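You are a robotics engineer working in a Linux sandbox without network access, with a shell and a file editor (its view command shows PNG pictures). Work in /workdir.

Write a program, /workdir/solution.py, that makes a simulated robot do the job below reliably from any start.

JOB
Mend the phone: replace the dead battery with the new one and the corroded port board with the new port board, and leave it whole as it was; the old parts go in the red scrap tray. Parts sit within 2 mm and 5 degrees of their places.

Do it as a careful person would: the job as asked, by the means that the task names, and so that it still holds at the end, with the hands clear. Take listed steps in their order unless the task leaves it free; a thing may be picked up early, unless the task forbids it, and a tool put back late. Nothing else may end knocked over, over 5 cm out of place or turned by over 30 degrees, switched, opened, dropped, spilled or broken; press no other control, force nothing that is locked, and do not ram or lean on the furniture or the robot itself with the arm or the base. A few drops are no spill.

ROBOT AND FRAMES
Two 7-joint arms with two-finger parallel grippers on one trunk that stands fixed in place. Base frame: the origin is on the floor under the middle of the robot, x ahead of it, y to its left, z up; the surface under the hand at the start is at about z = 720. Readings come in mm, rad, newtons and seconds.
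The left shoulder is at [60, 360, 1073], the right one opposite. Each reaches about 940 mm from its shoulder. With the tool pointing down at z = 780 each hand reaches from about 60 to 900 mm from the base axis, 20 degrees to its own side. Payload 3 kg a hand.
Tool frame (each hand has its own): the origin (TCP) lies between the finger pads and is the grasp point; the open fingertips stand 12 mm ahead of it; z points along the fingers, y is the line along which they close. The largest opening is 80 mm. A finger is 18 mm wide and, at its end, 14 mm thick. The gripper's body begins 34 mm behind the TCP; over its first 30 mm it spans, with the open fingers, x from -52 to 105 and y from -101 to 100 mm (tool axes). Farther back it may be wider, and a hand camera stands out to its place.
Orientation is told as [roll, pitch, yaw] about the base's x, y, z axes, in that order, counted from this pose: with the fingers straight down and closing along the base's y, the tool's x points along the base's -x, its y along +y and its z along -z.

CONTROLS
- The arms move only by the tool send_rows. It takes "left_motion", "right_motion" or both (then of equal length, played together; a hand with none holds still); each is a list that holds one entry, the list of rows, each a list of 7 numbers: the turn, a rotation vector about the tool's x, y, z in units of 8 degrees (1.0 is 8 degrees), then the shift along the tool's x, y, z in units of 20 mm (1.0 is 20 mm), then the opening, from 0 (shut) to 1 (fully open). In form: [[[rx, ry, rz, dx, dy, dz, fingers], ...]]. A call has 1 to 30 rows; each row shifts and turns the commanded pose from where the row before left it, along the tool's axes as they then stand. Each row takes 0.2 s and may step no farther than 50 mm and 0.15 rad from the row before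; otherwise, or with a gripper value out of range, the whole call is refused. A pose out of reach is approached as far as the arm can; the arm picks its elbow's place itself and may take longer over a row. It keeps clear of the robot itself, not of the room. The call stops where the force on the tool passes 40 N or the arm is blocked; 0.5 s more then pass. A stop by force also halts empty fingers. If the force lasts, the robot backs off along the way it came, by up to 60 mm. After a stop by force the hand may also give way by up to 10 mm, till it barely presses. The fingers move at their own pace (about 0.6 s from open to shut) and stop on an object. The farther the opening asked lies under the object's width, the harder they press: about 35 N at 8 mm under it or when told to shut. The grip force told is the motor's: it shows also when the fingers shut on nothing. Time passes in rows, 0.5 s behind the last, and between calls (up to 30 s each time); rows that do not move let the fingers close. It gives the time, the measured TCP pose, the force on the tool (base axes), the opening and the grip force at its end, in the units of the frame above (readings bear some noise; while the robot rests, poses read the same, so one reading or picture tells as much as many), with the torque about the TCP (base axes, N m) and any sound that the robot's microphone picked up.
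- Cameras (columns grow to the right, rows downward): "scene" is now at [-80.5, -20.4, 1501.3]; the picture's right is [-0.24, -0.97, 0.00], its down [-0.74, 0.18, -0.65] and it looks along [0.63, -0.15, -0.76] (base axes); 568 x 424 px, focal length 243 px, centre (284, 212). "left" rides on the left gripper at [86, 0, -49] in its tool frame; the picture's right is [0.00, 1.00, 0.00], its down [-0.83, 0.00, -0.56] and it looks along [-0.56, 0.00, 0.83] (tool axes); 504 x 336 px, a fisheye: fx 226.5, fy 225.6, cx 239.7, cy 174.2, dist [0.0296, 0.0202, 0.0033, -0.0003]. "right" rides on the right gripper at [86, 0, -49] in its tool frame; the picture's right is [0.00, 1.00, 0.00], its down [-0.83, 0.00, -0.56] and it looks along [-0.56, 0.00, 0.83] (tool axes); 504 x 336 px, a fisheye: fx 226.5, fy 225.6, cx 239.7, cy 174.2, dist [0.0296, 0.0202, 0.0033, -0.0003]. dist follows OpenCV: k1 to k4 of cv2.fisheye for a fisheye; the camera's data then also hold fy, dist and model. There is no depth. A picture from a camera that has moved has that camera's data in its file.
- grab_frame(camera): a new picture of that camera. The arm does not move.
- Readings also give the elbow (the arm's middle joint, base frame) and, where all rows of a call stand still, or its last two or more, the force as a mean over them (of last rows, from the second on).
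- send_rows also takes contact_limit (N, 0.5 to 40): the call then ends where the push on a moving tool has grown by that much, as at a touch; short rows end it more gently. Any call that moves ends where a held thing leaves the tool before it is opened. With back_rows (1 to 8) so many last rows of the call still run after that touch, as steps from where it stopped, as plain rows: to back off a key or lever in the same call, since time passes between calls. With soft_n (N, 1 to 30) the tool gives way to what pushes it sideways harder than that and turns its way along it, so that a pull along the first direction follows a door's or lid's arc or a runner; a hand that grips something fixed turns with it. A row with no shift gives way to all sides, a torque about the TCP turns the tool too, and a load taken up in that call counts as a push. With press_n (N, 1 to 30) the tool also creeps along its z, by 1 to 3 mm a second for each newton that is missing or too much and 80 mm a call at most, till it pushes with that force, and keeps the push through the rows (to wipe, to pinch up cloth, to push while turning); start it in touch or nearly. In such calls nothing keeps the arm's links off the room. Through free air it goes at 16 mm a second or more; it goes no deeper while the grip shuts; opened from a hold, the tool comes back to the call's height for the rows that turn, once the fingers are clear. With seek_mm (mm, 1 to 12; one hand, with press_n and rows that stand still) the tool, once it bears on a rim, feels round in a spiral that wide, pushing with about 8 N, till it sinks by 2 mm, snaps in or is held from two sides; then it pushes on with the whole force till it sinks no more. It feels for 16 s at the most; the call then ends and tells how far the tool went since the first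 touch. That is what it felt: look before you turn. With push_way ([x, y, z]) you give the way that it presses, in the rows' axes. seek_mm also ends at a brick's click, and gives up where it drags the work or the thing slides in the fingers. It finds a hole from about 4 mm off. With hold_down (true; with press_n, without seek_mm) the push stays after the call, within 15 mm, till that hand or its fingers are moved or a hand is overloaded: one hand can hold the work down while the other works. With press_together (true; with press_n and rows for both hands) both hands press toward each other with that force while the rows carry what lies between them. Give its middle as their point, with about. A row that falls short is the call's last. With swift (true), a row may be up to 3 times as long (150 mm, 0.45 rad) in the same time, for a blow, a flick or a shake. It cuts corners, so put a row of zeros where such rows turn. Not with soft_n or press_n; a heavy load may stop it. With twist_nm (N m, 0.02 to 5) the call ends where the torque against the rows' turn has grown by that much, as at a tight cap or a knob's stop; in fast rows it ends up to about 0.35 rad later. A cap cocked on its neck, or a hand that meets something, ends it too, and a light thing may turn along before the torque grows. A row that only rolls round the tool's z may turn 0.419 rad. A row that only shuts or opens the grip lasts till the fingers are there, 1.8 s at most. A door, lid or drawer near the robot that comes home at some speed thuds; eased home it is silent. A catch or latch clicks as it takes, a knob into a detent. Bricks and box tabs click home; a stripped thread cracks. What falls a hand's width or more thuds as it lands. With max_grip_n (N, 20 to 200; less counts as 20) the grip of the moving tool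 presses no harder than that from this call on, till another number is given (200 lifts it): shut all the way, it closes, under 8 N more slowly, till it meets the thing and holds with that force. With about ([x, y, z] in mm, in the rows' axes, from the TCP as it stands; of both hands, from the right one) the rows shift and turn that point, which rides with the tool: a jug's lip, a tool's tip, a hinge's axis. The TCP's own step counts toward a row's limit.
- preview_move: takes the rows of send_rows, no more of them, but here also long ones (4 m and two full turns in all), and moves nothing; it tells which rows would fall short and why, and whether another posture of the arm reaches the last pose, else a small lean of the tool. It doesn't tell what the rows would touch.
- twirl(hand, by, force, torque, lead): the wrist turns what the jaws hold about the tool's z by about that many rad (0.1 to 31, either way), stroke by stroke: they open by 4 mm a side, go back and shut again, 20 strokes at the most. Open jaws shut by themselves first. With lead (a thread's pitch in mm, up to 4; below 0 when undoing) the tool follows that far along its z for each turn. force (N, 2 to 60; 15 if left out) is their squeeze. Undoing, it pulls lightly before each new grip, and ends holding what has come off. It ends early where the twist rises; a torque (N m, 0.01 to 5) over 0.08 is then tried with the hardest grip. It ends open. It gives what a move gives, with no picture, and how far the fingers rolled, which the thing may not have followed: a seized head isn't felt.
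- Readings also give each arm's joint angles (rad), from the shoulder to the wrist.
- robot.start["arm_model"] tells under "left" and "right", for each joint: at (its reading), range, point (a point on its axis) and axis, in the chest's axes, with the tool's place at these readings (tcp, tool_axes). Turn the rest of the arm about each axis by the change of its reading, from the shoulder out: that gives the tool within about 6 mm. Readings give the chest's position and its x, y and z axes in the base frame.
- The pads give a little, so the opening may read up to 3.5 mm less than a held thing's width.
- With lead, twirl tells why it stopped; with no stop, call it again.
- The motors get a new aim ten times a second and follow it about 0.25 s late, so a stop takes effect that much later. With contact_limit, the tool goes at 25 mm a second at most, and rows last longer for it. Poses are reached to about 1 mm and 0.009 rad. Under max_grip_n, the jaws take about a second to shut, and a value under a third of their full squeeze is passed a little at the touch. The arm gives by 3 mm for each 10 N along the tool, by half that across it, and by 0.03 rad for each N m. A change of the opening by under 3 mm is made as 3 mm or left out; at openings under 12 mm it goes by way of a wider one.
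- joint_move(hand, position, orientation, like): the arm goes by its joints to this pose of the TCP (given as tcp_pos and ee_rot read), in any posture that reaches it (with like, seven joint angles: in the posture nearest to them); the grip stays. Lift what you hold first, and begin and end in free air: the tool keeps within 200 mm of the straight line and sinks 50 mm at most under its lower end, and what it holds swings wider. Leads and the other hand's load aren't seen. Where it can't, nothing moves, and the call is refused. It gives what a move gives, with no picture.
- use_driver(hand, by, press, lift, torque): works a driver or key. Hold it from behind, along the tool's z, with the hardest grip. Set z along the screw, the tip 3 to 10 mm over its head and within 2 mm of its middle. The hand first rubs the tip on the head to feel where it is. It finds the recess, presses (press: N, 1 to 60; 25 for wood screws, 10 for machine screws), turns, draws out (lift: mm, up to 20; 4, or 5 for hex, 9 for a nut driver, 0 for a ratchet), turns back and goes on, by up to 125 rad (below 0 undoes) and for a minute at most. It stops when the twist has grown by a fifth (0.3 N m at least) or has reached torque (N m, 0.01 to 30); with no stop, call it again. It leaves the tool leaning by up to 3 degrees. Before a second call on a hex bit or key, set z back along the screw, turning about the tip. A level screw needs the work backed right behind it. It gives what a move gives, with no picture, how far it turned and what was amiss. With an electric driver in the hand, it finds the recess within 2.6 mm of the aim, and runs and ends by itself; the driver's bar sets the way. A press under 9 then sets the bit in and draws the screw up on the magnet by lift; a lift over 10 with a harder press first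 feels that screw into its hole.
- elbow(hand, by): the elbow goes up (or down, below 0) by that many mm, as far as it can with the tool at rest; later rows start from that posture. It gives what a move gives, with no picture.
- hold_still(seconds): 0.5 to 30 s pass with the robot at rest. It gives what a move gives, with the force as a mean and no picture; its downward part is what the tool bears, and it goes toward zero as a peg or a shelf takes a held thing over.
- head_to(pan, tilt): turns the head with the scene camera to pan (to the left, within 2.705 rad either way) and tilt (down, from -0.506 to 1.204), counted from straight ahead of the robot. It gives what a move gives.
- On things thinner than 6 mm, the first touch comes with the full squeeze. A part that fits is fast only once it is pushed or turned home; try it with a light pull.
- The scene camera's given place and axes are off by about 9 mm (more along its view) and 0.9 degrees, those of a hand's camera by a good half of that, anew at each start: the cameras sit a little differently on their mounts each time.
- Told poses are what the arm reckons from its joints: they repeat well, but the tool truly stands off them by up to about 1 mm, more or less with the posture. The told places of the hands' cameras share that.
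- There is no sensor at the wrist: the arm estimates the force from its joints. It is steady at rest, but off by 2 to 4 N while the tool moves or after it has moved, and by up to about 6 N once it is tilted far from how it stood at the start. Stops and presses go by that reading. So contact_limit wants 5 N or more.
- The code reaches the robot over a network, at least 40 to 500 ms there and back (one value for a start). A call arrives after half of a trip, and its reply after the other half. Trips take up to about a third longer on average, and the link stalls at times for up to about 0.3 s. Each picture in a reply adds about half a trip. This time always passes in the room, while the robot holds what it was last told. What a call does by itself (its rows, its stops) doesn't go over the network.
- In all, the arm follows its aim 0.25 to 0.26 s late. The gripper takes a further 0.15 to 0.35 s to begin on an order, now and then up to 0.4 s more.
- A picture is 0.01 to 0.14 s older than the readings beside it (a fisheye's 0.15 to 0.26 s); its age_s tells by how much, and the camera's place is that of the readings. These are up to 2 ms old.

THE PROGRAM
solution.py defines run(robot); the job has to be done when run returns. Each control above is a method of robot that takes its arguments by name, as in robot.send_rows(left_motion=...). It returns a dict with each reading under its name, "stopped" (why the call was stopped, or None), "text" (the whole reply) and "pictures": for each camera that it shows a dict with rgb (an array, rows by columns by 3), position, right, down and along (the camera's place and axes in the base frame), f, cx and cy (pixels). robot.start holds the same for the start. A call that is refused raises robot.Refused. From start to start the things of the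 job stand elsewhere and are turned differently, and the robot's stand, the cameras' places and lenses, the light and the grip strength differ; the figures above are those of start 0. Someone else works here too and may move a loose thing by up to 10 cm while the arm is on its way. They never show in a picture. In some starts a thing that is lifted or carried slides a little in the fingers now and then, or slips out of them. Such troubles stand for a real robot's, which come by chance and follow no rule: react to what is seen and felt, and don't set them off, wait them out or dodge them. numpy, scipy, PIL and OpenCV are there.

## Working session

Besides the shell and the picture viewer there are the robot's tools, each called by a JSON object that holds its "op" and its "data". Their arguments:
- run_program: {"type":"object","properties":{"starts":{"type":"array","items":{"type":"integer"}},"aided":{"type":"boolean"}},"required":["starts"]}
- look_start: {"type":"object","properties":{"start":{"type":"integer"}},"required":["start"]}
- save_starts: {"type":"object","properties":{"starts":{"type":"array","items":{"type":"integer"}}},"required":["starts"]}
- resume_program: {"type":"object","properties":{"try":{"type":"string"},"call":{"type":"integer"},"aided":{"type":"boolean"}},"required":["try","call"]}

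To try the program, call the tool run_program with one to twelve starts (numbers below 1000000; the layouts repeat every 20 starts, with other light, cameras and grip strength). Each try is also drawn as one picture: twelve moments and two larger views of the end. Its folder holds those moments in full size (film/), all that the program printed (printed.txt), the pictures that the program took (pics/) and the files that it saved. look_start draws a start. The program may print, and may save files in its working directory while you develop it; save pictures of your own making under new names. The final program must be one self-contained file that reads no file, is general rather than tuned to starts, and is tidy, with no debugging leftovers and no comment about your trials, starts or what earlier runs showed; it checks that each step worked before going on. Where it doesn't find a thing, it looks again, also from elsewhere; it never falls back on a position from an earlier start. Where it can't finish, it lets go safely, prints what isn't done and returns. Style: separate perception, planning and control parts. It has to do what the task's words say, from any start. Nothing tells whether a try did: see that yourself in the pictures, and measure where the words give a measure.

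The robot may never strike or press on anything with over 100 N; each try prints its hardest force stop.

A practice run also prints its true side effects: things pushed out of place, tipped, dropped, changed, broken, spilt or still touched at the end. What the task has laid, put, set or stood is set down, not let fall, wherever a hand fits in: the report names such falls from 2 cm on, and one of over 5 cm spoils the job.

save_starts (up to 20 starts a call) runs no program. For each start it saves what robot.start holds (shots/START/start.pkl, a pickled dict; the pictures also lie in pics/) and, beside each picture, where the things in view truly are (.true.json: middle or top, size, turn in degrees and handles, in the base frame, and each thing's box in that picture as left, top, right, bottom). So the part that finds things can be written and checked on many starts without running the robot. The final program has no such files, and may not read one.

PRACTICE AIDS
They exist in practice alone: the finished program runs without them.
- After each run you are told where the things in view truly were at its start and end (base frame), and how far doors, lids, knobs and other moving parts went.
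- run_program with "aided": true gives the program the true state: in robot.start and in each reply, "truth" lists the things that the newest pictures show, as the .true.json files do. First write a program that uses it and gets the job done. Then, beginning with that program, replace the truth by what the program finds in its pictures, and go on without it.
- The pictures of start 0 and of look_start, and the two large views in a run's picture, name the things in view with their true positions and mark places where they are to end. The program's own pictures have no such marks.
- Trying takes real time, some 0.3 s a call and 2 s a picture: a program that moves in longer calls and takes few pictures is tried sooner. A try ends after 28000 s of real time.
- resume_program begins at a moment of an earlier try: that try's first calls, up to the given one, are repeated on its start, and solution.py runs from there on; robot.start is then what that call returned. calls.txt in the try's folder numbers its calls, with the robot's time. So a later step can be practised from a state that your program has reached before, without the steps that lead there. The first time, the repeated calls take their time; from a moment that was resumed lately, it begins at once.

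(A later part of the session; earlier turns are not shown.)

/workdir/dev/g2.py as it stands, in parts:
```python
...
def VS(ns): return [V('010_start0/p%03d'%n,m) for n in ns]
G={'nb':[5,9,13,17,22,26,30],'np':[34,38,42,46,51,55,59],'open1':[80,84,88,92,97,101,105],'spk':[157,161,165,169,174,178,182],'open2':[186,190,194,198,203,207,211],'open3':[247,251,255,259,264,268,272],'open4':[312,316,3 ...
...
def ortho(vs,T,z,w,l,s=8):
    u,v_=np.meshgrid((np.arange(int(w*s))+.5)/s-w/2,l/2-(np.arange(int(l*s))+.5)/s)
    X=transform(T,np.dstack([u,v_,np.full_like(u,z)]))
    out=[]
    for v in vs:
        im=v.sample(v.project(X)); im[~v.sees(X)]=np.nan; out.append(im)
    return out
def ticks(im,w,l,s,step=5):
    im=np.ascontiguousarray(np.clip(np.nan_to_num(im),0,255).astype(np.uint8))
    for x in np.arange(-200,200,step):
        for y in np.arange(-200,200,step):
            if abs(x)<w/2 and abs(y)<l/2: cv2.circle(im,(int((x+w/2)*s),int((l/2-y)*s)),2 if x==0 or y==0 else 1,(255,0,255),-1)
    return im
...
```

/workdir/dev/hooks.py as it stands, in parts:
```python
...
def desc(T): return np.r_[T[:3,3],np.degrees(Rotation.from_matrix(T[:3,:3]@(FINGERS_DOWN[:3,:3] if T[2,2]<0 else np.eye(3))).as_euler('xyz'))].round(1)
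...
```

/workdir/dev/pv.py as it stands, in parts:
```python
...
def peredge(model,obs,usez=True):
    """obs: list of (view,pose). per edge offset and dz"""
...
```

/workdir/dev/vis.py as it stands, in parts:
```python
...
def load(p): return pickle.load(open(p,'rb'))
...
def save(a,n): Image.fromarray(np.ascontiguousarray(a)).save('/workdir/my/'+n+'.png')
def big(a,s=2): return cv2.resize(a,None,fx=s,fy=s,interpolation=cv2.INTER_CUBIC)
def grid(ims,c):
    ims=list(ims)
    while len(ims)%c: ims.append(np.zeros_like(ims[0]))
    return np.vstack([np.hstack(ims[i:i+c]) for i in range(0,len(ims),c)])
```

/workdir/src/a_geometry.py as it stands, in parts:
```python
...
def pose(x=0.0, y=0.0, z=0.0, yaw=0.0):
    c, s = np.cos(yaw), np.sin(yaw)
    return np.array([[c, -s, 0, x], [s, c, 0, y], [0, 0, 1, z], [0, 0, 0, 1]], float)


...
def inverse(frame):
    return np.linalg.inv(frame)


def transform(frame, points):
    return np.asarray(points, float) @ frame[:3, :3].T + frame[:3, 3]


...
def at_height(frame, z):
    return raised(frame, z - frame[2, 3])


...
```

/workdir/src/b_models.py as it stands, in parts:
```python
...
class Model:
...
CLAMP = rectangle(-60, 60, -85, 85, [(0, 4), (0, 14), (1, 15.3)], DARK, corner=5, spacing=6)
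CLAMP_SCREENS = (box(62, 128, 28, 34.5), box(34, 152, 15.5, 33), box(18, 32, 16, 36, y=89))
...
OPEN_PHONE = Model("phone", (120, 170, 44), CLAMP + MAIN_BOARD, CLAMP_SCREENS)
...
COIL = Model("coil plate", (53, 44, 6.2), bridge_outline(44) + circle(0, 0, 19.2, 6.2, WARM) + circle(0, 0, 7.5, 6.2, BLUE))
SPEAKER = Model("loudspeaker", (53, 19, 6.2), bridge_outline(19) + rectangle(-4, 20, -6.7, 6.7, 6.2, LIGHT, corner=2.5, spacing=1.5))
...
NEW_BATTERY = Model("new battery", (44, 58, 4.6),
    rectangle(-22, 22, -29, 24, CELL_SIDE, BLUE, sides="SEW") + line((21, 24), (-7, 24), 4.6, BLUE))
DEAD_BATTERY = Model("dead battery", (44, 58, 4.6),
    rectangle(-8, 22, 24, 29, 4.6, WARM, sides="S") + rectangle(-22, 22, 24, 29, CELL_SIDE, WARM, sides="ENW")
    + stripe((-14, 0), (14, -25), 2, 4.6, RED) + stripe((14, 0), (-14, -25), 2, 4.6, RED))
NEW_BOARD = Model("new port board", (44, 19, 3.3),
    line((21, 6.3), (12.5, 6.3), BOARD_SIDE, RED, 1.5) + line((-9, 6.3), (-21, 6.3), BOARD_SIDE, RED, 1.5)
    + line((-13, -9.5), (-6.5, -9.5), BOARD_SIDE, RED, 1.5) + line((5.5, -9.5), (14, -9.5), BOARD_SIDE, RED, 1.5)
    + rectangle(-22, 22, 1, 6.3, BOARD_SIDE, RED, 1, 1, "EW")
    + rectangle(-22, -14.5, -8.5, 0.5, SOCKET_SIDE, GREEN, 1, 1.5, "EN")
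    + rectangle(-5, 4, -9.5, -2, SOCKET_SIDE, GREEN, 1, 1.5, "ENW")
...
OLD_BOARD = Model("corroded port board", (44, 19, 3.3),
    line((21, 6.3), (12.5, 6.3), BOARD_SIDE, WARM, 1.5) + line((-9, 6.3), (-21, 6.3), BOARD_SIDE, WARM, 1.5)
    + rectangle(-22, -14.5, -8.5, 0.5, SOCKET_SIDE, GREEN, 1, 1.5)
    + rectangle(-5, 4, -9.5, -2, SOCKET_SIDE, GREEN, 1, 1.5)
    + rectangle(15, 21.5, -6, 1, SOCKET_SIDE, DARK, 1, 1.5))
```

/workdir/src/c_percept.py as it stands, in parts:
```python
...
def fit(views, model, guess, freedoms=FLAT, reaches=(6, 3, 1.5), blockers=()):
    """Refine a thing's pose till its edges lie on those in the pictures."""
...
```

View /workdir/my/a.png

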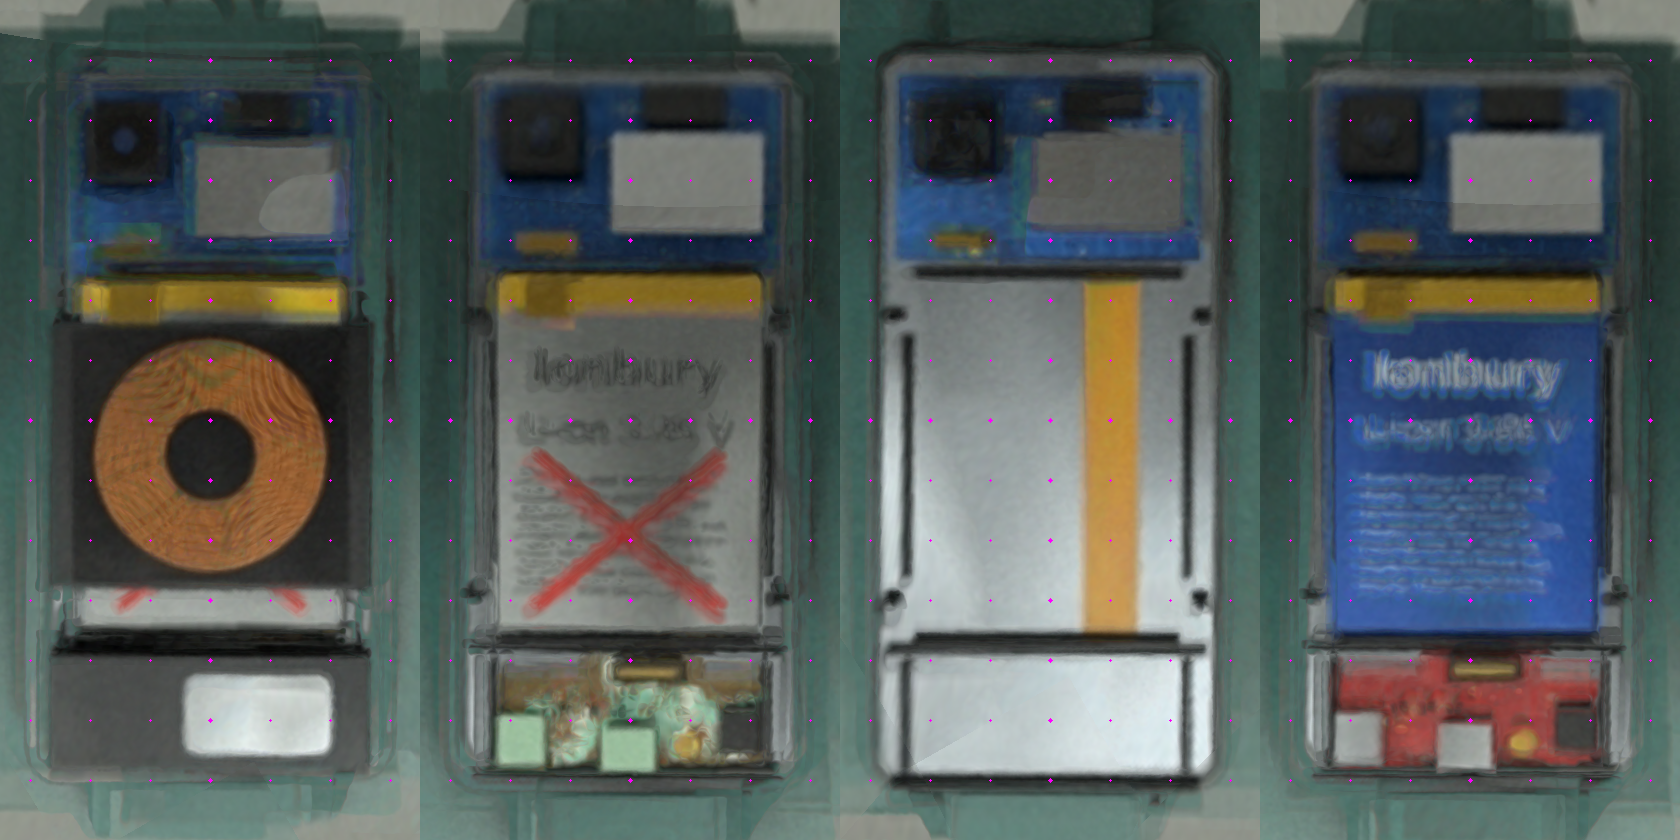

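```bash
cd /workdir/dev && cat > g3.py <<'E'
from g2 import *
P={}
for k in ('open1','open2','open3','open4'):
    s=fit(VS(G[k]),Model('',0,CLAMP,CLAMP_SCREENS),PH); P[k]=s.pose; print(k,desc(s.pose),s.score, desc(fit(VS(G[k]),OPEN_PHONE,PH).pose))
PH=pose(609.04,-17.5,720.1,np.radians(180.1))
print('phone'); peredge(OPEN_PHONE,[(v,PH) for k in P for v in VS(G[k])])
print('coil'); peredge(COIL,[(v,PH@pose(0,-6,35.5)) for v in VS(G['open1'])])
print('spk'); peredge(SPEAKER,[(v,PH@pose(0,-49,35.5)) for v in VS(G['open1'])])
s=fit(VS(G['spk']),SPEAKER,pose(485,25,720,np.pi)); print(desc(s.pose),s.score); peredge(SPEAKER,[(v,s.pose) for v in VS(G['spk'])])
print('dead'); peredge(DEAD_BATTERY,[(v,PH@pose(0,-6,35.5)) for v in VS(G['open2'])])
print('old'); peredge(OLD_BOARD,[(v,PH@pose(0,-49,35.5)) for v in VS(G['open2'])])
NB,NP=pose(451.4,-166.7,730,np.radians(-145)),pose(410.4,-91.7,730,np.radians(-160))
s=fit(VS(G['nb']),NEW_BATTERY,NB); NB=s.pose; print('nb',desc(s.pose),s.score); peredge(NEW_BATTERY,[(v,s.pose) for v in VS(G['nb'])])
s=fit(VS(G['np']),NEW_BOARD,NP); NP=s.pose; print('np',desc(s.pose),s.score); peredge(NEW_BOARD,[(v,s.pose) for v in VS(G['np'])])
a=[ticks(np.nanmedian(ortho(VS(G['np']),NP,z,50,26,16),axis=0),50,26,16) for z in (1.6,3.3)]
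b=[ticks(np.nanmedian(ortho(VS(G['open2']),PH@pose(0,-49,35.5),z,50,26,16),axis=0),50,26,16) for z in (1.6,3.3)]
save(grid(a+b,2),'a')
a=[ticks(np.nanmedian(ortho(VS(G['nb']),NB,4.6,54,68,12),axis=0),54,68,12),ticks(np.nanmedian(ortho(VS(G['open2']),PH@pose(0,-6,35.5),4.6,54,68,12),axis=0),54,68,12)]
save(grid(a,2),'b')
E
python3 g3.py 2>&1 | grep -v Warn
```

```text
open1 [ 608.99  -17.43  720.1     0.      0.   -179.87] 0.9941747572815534 [ 609.01  -17.39  720.1     0.      0.   -179.84]
open2 [ 609.3   -17.64  720.1     0.      0.   -179.94] 0.9961612284069098 [ 609.32  -17.63  720.1     0.      0.   -179.91]
open3 [ 609.43  -17.44  720.1     0.      0.   -179.99] 0.984251968503937 [ 609.45  -17.48  720.1     0.      0.   -179.96]
open4 [ 609.47  -17.64  720.1     0.      0.   -179.97] 0.9980879541108987 [ 609.49  -17.67  720.1     0.      0.   -179.93]
phone
[ -0.  -84.   15.3] [ 0. -1.] off,dz [-0.31  0.5 ] n 325 res 0.23 -> 0.19
[59.  -0.  15.3] [1. 0.] off,dz [-0.36  0.1 ] n 720 res 0.42 -> 0.23
[ 0.  84.  15.3] [0. 1.] off,dz [-0.24  0.37] n 281 res 0.15 -> 0.15
[-59.    0.   15.3] [-1.  0.] off,dz [ 0.26 -0.18] n 738 res 0.31 -> 0.23
[24.7 41.3 36.7] [ 1. -0.] off,dz [0.23 0.25] n 370 res 0.46 -> 0.34
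[ 0.  26.  36.7] [ 0. -1.] off,dz [-0.25 -0.23] n 651 res 0.75 -> 0.62
[-24.7  41.2  36.7] [-1. -0.] off,dz [ 0.71 -0.04] n 377 res 1.19 -> 0.27
[10.  31.5 38.2] [ 0. -1.] off,dz [0.48 1.57] n 359 res 0.88 -> 0.18
[-3.  39.8 38.2] [-1. -0.] off,dz [0.23 1.37] n 211 res 0.93 -> 0.31
[-14.   28.3  37.5] [ 0. -1.] off,dz [0.33 0.62] n 140 res 0.41 -> 0.27
[-9.  30.  37.5] [ 1. -0.] off,dz [-0.12  0.27] n 56 res 0.37 -> 0.27
[-14.   31.6  37.5] [0. 1.] off,dz [-0.34  0.74] n 140 res 0.52 -> 0.21
[-19.   30.   37.5] [-1. -0.] off,dz [0.44 0.39] n 56 res 0.91 -> 0.24
coil
[26.5  0.   6. ] [ 1. -0.] off,dz [ 0.23 -0.08] n 137 res 0.33 -> 0.21
[-26.5  -0.    6. ] [-1. -0.] off,dz [0.22 0.66] n 147 res 0.37 -> 0.77
[ 0. 22.  6.] [0. 1.] off,dz [-0.06  0.25] n 161 res 0.19 -> 0.26
[ -0. -22.   6.] [ 0. -1.] off,dz [0.11 0.28] n 160 res 0.30 -> 0.28
[-0.  -0.   6.2] ring off,dz [ 0.06  0.12  0.05 -0.05] n 418 res 0.19 -> 0.18
[-0.  -0.   6.2] ring off,dz [-0.04  0.06  0.03 -0.04] n 168 res 0.16 -> 0.17
spk
[26.5  0.   6. ] [ 1. -0.] off,dz [0.05 0.21] n 63 res 0.24 -> 0.18
[-26.5   0.    6. ] [-1. -0.] off,dz [-0.01  0.33] n 63 res 0.29 -> 0.24
[0.  9.5 6. ] [0. 1.] off,dz [ 1.12 -1.43] n 87 res 2.58 -> 0.19
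[-0.  -9.5  6. ] [ 0. -1.] off,dz [ 1.22 -0.99] n 137 res 1.08 -> 0.30
[ 8.  -6.7  6.2] [ 0. -1.] off,dz [0.1  0.22] n 98 res 0.33 -> 0.20
[20.   0.   6.2] [ 1. -0.] off,dz [ 0.32 -0.21] n 49 res 0.62 -> 0.08
[8.  6.7 6.2] [0. 1.] off,dz [-0.25 -0.23] n 98 res 0.38 -> 0.15
[-4.   0.   6.2] [-1. -0.] off,dz [ 0.12 -0.21] n 49 res 0.14 -> 0.09
[485.22  25.15 720.     0.     0.   179.97] 0.9757412398921833
[26.5  0.   6. ] [ 1. -0.] off,dz [-0.09  0.62] n 63 res 0.47 -> 0.30
[-26.5   0.    6. ] [-1. -0.] off,dz [-0.07  0.63] n 63 res 0.58 -> 0.32
[0.  9.5 6. ] [0. 1.] off,dz [ 0.1  -0.15] n 161 res 0.20 -> 0.18
[-0.  -9.5  6. ] [ 0. -1.] off,dz [0.13 0.29] n 161 res 0.33 -> 0.39
[ 8.  -6.7  6.2] [ 0. -1.] off,dz [-0.    0.56] n 98 res 0.30 -> 0.17
[20.   0.   6.2] [ 1. -0.] off,dz [0.14 0.34] n 49 res 0.33 -> 0.32
[8.  6.7 6.2] [0. 1.] off,dz [-0.07  0.39] n 98 res 0.20 -> 0.18
[-4.   0.   6.2] [-1. -0.] off,dz [0.17 0.43] n 49 res 0.43 -> 0.34
dead
[ 7.  24.   4.6] [ 0. -1.] off,dz [0.1 0.6] n 105 res 0.41 -> 0.18
[22.  26.5  4.6] [ 1. -0.] off,dz [-0.5   0.64] n 11 res 0.47 -> 0.29
[-0.  29.   4.6] [0. 1.] off,dz [0.31 0.64] n 147 res 0.88 -> 0.25
[-22.   26.5   4.6] [-1. -0.] off,dz [-0.26  0.69] n 12 res 0.18 -> 0.15
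[ -0.7 -13.2   4.6] [-1. -1.] off,dz [0.39 0.57] n 140 res 0.81 -> 0.60
[  0.7 -11.8   4.6] [1. 1.] off,dz [-0.19  0.36] n 140 res 0.62 -> 0.61
[ -0.7 -11.8   4.6] [-1.  1.] off,dz [0.01 0.34] n 140 res 0.69 -> 0.64
[  0.7 -13.2   4.6] [ 1. -1.] off,dz [0.19 0.4 ] n 140 res 0.72 -> 0.62
old
[16.8  6.3  1.6] [0. 1.] off,dz [-0.39  0.76] n 49 res 0.82 -> 0.21
[-15.    6.3   1.6] [0. 1.] off,dz [-0.37  0.8 ] n 63 res 0.74 -> 0.18
[-18.2  -8.5   3.3] [ 0. -1.] off,dz [-0.1   0.52] n 35 res 0.25 -> 0.20
[-14.5  -4.    3.3] [ 1. -0.] off,dz [0.28 0.49] n 41 res 0.52 -> 0.30
[-18.2   0.5   3.3] [0. 1.] off,dz [-0.56  1.09] n 35 res 1.92 -> 0.55
[-22.   -4.    3.3] [-1. -0.] off,dz [-0.2  0.6] n 42 res 0.31 -> 0.20
[-0.5 -9.5  3.3] [ 0. -1.] off,dz [0.08 0.14] n 35 res 0.35 -> 0.41
[ 4.  -5.8  3.3] [ 1. -0.] off,dz [0.42 1.68] n 22 res 0.70 -> 0.48
[-0.5 -2.   3.3] [0. 1.] off,dz [1.1  0.84] n 19 res 2.45 -> 1.47
[-5.  -5.8  3.3] [-1. -0.] off,dz [-0.43  0.2 ] n 25 res 0.76 -> 0.51
[18.2 -6.   3.3] [ 0. -1.] off,dz [ 0.48 -0.1 ] n 24 res 0.76 -> 0.21
[21.5 -2.5  3.3] [ 1. -0.] off,dz [0.62 1.07] n 28 res 0.65 -> 0.96
[18.2  1.   3.3] [0. 1.] off,dz [-0.38 -0.02] n 28 res 0.64 -> 0.14
[15.  -2.5  3.3] [-1.  0.] off,dz [ 0.22 -0.29] n 28 res 0.40 -> 0.14
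nb [ 450.74 -166.18  730.      0.      0.   -145.2 ] 0.8555194805194806
[  0.  -29.    4.6] [ 0. -1.] off,dz [-0.2   0.31] n 147 res 0.29 -> 0.23
[22.  -2.5  4.6] [ 1. -0.] off,dz [-0.46  0.62] n 182 res 0.31 -> 0.38
[-22.   -2.5   4.6] [-1. -0.] off,dz [-0.21  0.43] n 182 res 0.20 -> 0.14
[ 7.  24.   4.6] [0. 1.] off,dz [-0.16  0.34] n 105 res 0.11 -> 0.23
np [ 409.65  -91.46  730.      0.      0.   -159.63] 0.8309859154929577
[16.8  6.3  1.6] [0. 1.] off,dz [-0.13 -0.22] n 49 res 0.36 -> 0.19
[-15.    6.3   1.6] [0. 1.] off,dz [ 0.01 -0.24] n 63 res 0.21 -> 0.14
[-9.8 -9.5  1.6] [ 0. -1.] off,dz [-0.4  -0.84] n 34 res 1.12 -> 0.42
[ 9.8 -9.5  1.6] [ 0. -1.] off,dz [-0.35 -0.43] n 49 res 0.90 -> 0.33
[22.   3.6  1.6] [ 1. -0.] off,dz [-0.38 -0.11] n 28 res 0.68 -> 0.26
[-22.    3.6   1.6] [-1. -0.] off,dz [-0.09 -0.16] n 28 res 0.34 -> 0.33
[-14.5  -4.    3.3] [ 1. -0.] off,dz [0.17 0.76] n 42 res 0.59 -> 0.23
[-18.2   0.5   3.3] [0. 1.] off,dz [-0.56  0.84] n 35 res 1.03 -> 0.22
[ 4.  -5.8  3.3] [ 1. -0.] off,dz [0.11 0.49] n 35 res 0.49 -> 0.15
[-0.5 -2.   3.3] [0. 1.] off,dz [-0.    0.17] n 42 res 0.15 -> 0.17
[-5.  -5.8  3.3] [-1. -0.] off,dz [-0.31  0.53] n 35 res 0.28 -> 0.18
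[18.2  1.   3.3] [0. 1.] off,dz [-0.37 -0.58] n 28 res 0.53 -> 0.18
[15.  -2.5  3.3] [-1.  0.] off,dz [0.21 0.07] n 28 res 0.37 -> 0.16
```

View /workdir/my/a.png

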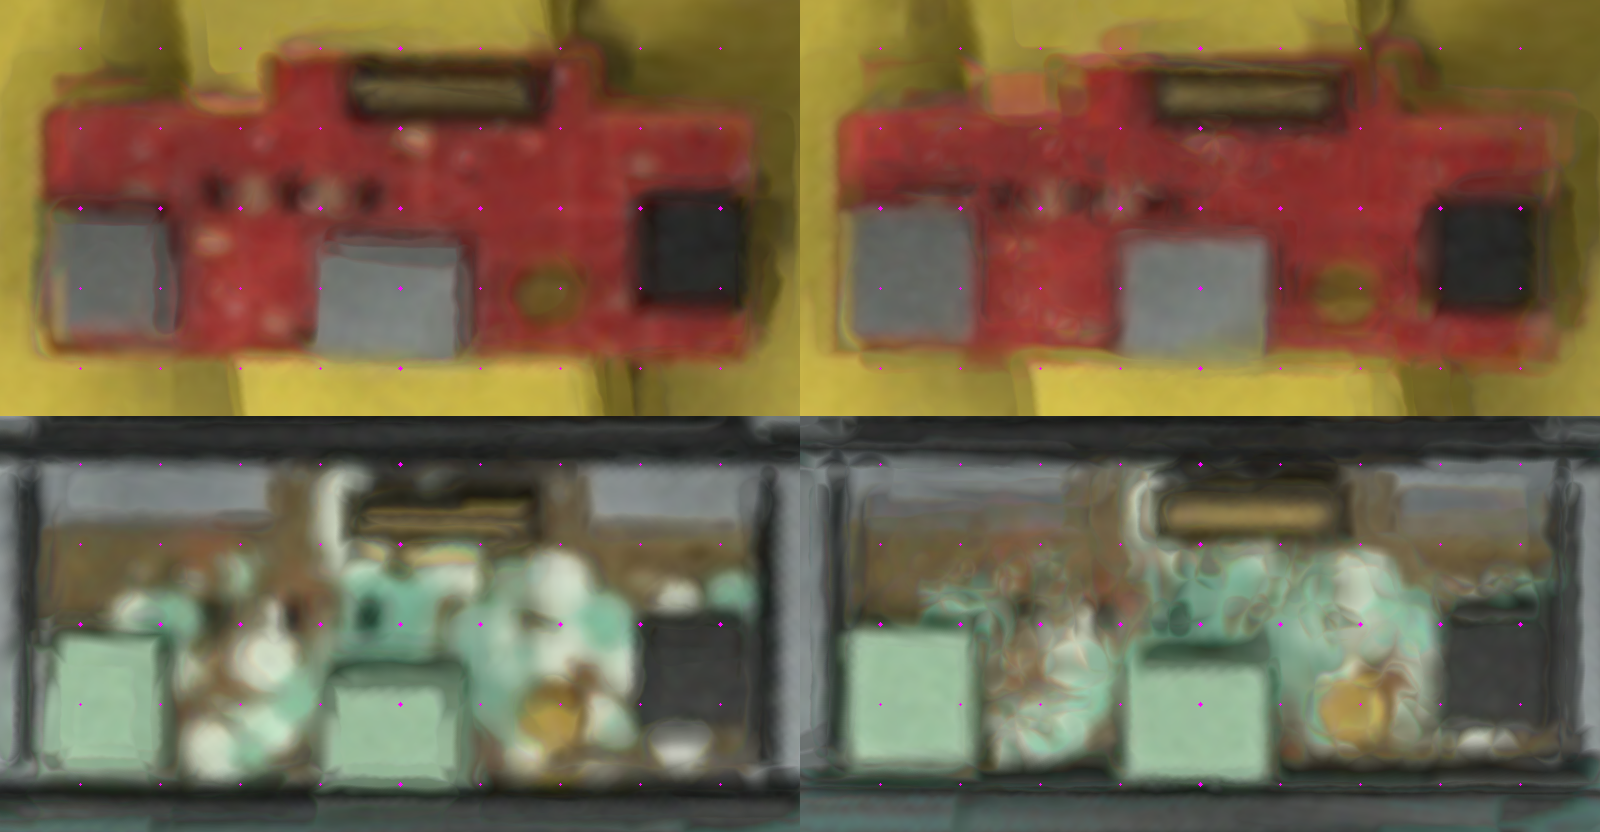

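View /workdir/my/b.png

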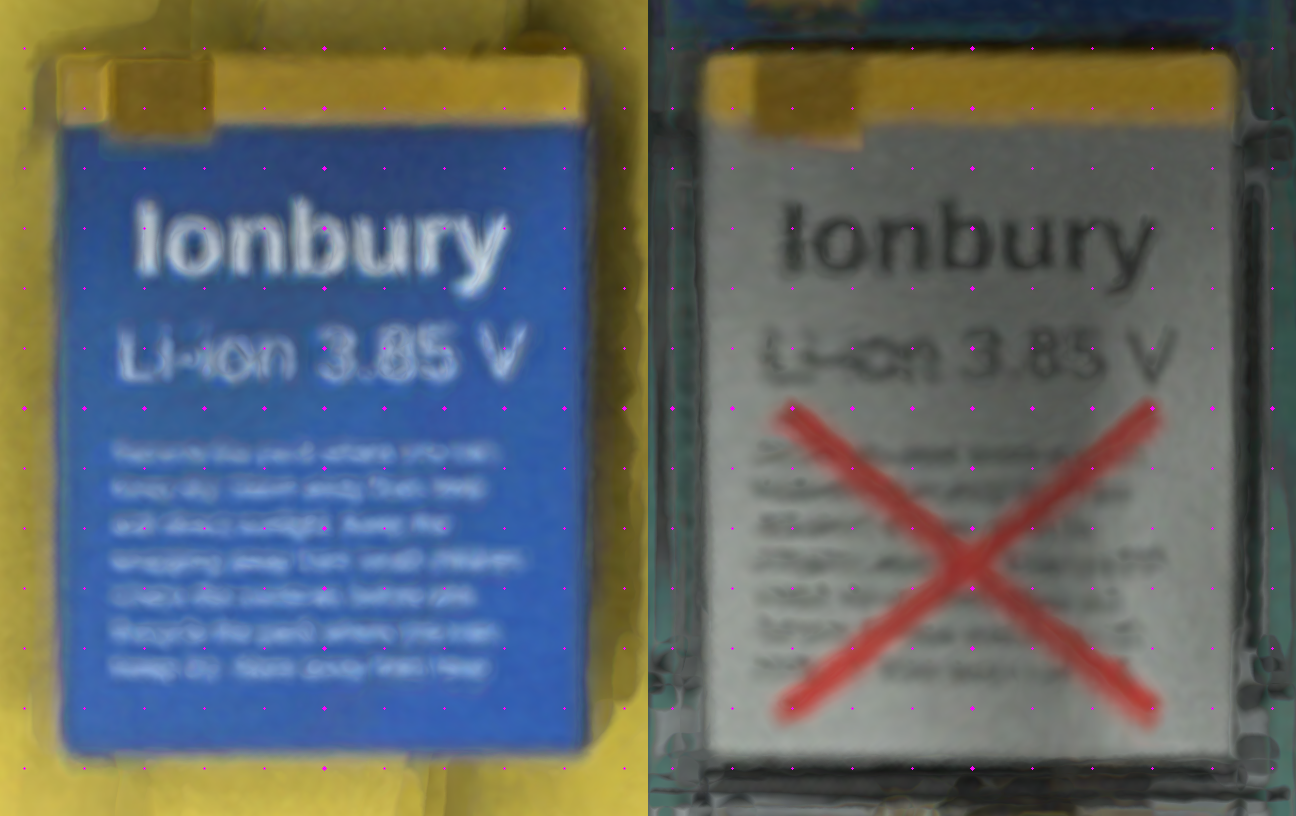

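```bash
cd /workdir/dev && cat > g4.py <<'E'
from pv import *
import json
def truth(n):
    d={}
    for c in ('scene','left','right'):
        for t in json.load(open('/workdir/shots/%d/pics/000_%s.true.json'%(n,c)))['things']: d[t['name']]=t
    return d
def TP(t):
    c=t.get('centre',t.get('top')); z=t['foot_top_z'][0] if 'foot_top_z' in t else 720
    return pose(c[0],c[1],z,np.radians(t['yaw']))
if __name__=='__main__':
  for n in range(20):
    d=truth(n); PH=at_height(TP(d['back cover']),720); s=load('/workdir/shots/%d/start.pkl'%n)
    r=lambda k: desc(inverse(PH)@TP(d[k]))[[0,1,5]].round().astype(int) if k in d else None
    L=TP(d['leaflet']); cl=[]
    for k in ('new battery','new port board'):
        p=transform(inverse(L)@TP(d[k]),[[-30,110,0],[30,110,0],[100,35,0],[-100,35,0]]); cl.append(round(-96.5-p[:,1].max()))
    print(n,desc(PH)[[0,1,5]],'mat',r('new parts mat'),'nb',r('new battery'),'np',r('new port board'),'tray',r('red scrap tray'),'leaf',r('leaflet'),cl,s['head pan, tilt'],[k for k in d if k not in('new parts mat','new battery','new port board','red scrap tray','leaflet','back cover','clamped phone')])
  save(grid([load('/workdir/shots/%d/start.pkl'%n)['pictures']['scene']['rgb'][60:330,130:470] for n in range(20)],5),'a')
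  save(big(load('/workdir/runs/009_start0/scene.pkl')['rgb'],2),'b')
E
python3 g4.py
```

```text
0 [ 610.  -18. -180.] mat [175 118  29] nb [158 149  35] np [199  74  20] tray [-195  125    0] leaf [-38 383   0] [30, 99] [-0.239, 0.86] []
1 [ 560. -118. -180.] mat [194 106 -18] nb [205 139 -12] np [178  59 -27] tray [-195  125    0] leaf [ 71 339   0] [-10, 72] [-0.19, 0.874] []
2 [ 560.  -18. -180.] mat [184  39  -3] nb [186  74   3] np [181 -11 -12] tray [-195  125    0] leaf [ 26 358  12] [101, 184] [-0.03, 0.888] []
3 [ 560.  -18. -180.] mat [161 105   9] nb [155 139  15] np [169  55   0] tray [-195  125    0] leaf [-59 341  -3] [-20, 66] [-0.007, 0.892] ['camera bezel']
4 [ 560.  -68. -180.] mat [152 166   0] nb [151 201   6] np [152 116  -9] tray [-195  125    0] leaf [-103  377    1] [-28, 55] [-0.141, 0.866] []
5 [ 660.  -18. -180.] mat [178 159 -29] nb [195 189 -23] np [153 115 -38] tray [-195  125    0] leaf [-104  380    0] [-18, 63] [-0.056, 0.82] []
6 [ 560.  -18. -180.] mat None nb [202  36  -1] np [192 -49 -16] tray [-195  125    0] leaf [-75 377   9] [170, 254] [-0.016, 0.892] []Traceback (most recent call last):
  File "/workdir/dev/g4.py", line 15, in <module>
    L=TP(d['leaflet']); cl=[]
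         ~^^^^^^^^^^^
KeyError: 'leaflet'
```

View /workdir/my/a.png

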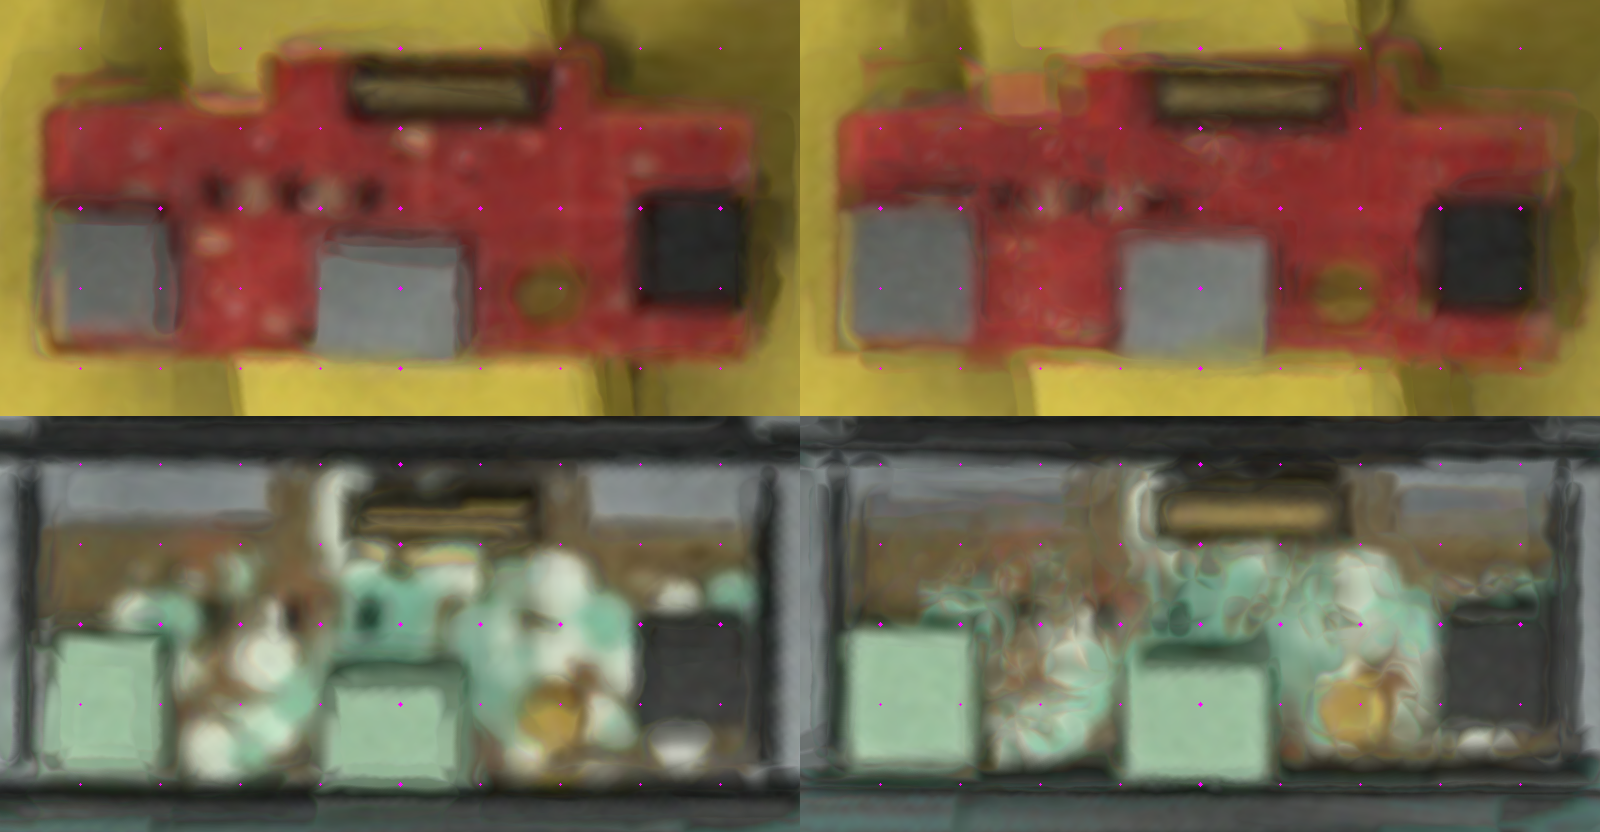

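View /workdir/my/b.png

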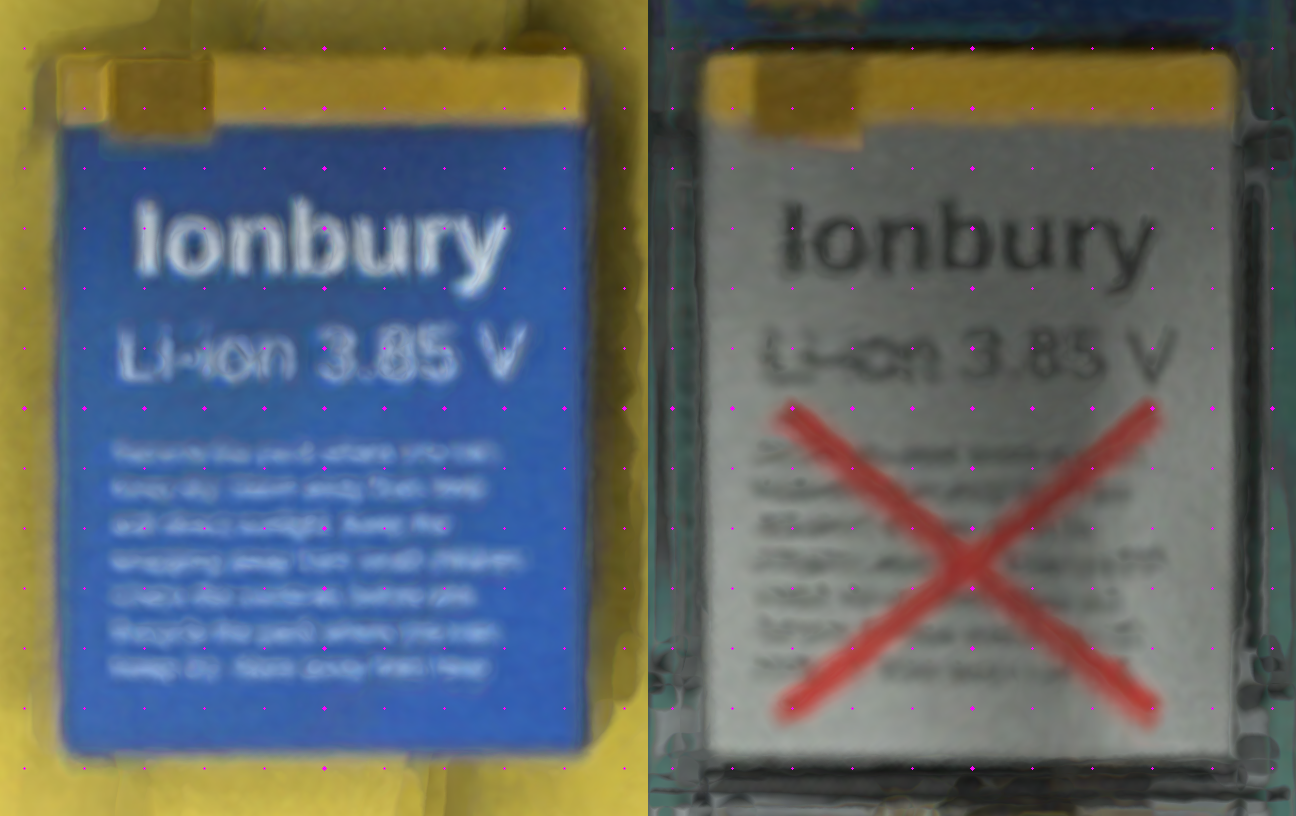

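```bash
cd /workdir/dev && sed -i "s/L=TP(d\['leaflet'\]); cl=\[\]/L=TP(d['leaflet']) if 'leaflet' in d else pose(); cl=[]/; s/for k in ('new battery','new port board'):/for k in [k for k in ('new battery','new port board') if k in d]:/" g4.py && python3 g4.py
```

```text
0 [ 610.  -18. -180.] mat [175 118  29] nb [158 149  35] np [199  74  20] tray [-195  125    0] leaf [-38 383   0] [30, 99] [-0.239, 0.86] []
1 [ 560. -118. -180.] mat [194 106 -18] nb [205 139 -12] np [178  59 -27] tray [-195  125    0] leaf [ 71 339   0] [-10, 72] [-0.19, 0.874] []
2 [ 560.  -18. -180.] mat [184  39  -3] nb [186  74   3] np [181 -11 -12] tray [-195  125    0] leaf [ 26 358  12] [101, 184] [-0.03, 0.888] []
3 [ 560.  -18. -180.] mat [161 105   9] nb [155 139  15] np [169  55   0] tray [-195  125    0] leaf [-59 341  -3] [-20, 66] [-0.007, 0.892] ['camera bezel']
4 [ 560.  -68. -180.] mat [152 166   0] nb [151 201   6] np [152 116  -9] tray [-195  125    0] leaf [-103  377    1] [-28, 55] [-0.141, 0.866] []
5 [ 660.  -18. -180.] mat [178 159 -29] nb [195 189 -23] np [153 115 -38] tray [-195  125    0] leaf [-104  380    0] [-18, 63] [-0.056, 0.82] []
6 [ 560.  -18. -180.] mat None nb [202  36  -1] np [192 -49 -16] tray [-195  125    0] leaf [-75 377   9] [170, 254] [-0.016, 0.892] []
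7 [718.  60. -90.] mat [198  28  14] nb [190  62  20] np [211 -20   5] tray [-195  125    0] leaf None [-72, -48] [0.079, 0.726] ['camera bezel', 'camera module', 'dual sim holder', 'ribbed drying mat', 'charge port board']
8 [ 610.  -18. -180.] mat [174 116   9] nb [168 151  15] np [181  67   0] tray [-195  125    0] leaf [ 68 346   7] [-4, 81] [-0.03, 0.846] []
9 [ 560.  -18. -180.] mat [216  83  -3] nb [218 118   3] np [213  33 -12] tray [-195  125    0] leaf [ 29 372  10] [74, 156] [-0.236, 0.915] []
10 [ 660. -118. -180.] mat [189  80  14] nb [181 114  20] np [201  31   5] tray [-195  125    0] leaf [-63 321   0] [-3, 81] [-0.199, 0.806] []
11 [ 560.  -68. -180.] mat [191  32 -11] nb [197  67  -5] np [181 -17 -20] tray [-195  125    0] leaf [ 49 329   1] [56, 138] [-0.548, 0.991] []
12 [ 560.  -18. -180.] mat [164 103  -3] nb [166 138   3] np [162  53 -12] tray [-195  125    0] leaf [ 69 371   0] [25, 108] [-0.188, 0.841] []
13 [ 560.  -18. -180.] mat [199  75  -1] nb [199 110   5] np [198  25 -10] tray [-195  125    0] leaf [-18 392  -4] [56, 142] [-0.014, 0.918] []
14 [ 610.  -18. -180.] mat [176   8   4] nb [174  43  10] np [179 -42  -5] tray [-195  125    0] leaf [ 38 330  -5] [64, 152] [-0.11, 0.843] []
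15 [ 560.  -18. -180.] mat [180  83  -8] nb [185 118  -2] np [172  34 -17] tray [-195  125    0] leaf [-20 361   1] [39, 120] [-0.031, 0.901] ['camera bezel', 'camera module']
16 [ 560. -118. -180.] mat [166 136 -10] nb [172 171  -4] np [157  87 -19] tray [-195  125    0] leaf [-98 385  -3] [-7, 74] [-0.293, 0.848] []
17 [ 560.  -68. -180.] mat [192  36  14] nb [183  70  20] np [205 -13   5] tray [-195  125    0] leaf [ 52 369  -4] [80, 161] [-0.18, 0.878] []
18 [ 560.  -18. -180.] mat [214 121  -6] nb [218 156   0] np [209  71 -15] tray [-195  125    0] leaf [-78 375   8] [48, 132] [0.213, 1.072] []
19 [ 560.  -68. -180.] mat [181  25 -24] nb [196  57 -18] np [161 -21 -33] tray [-195  125    0] leaf [ 17 352   0] [85, 168] [-0.171, 0.88] []
```

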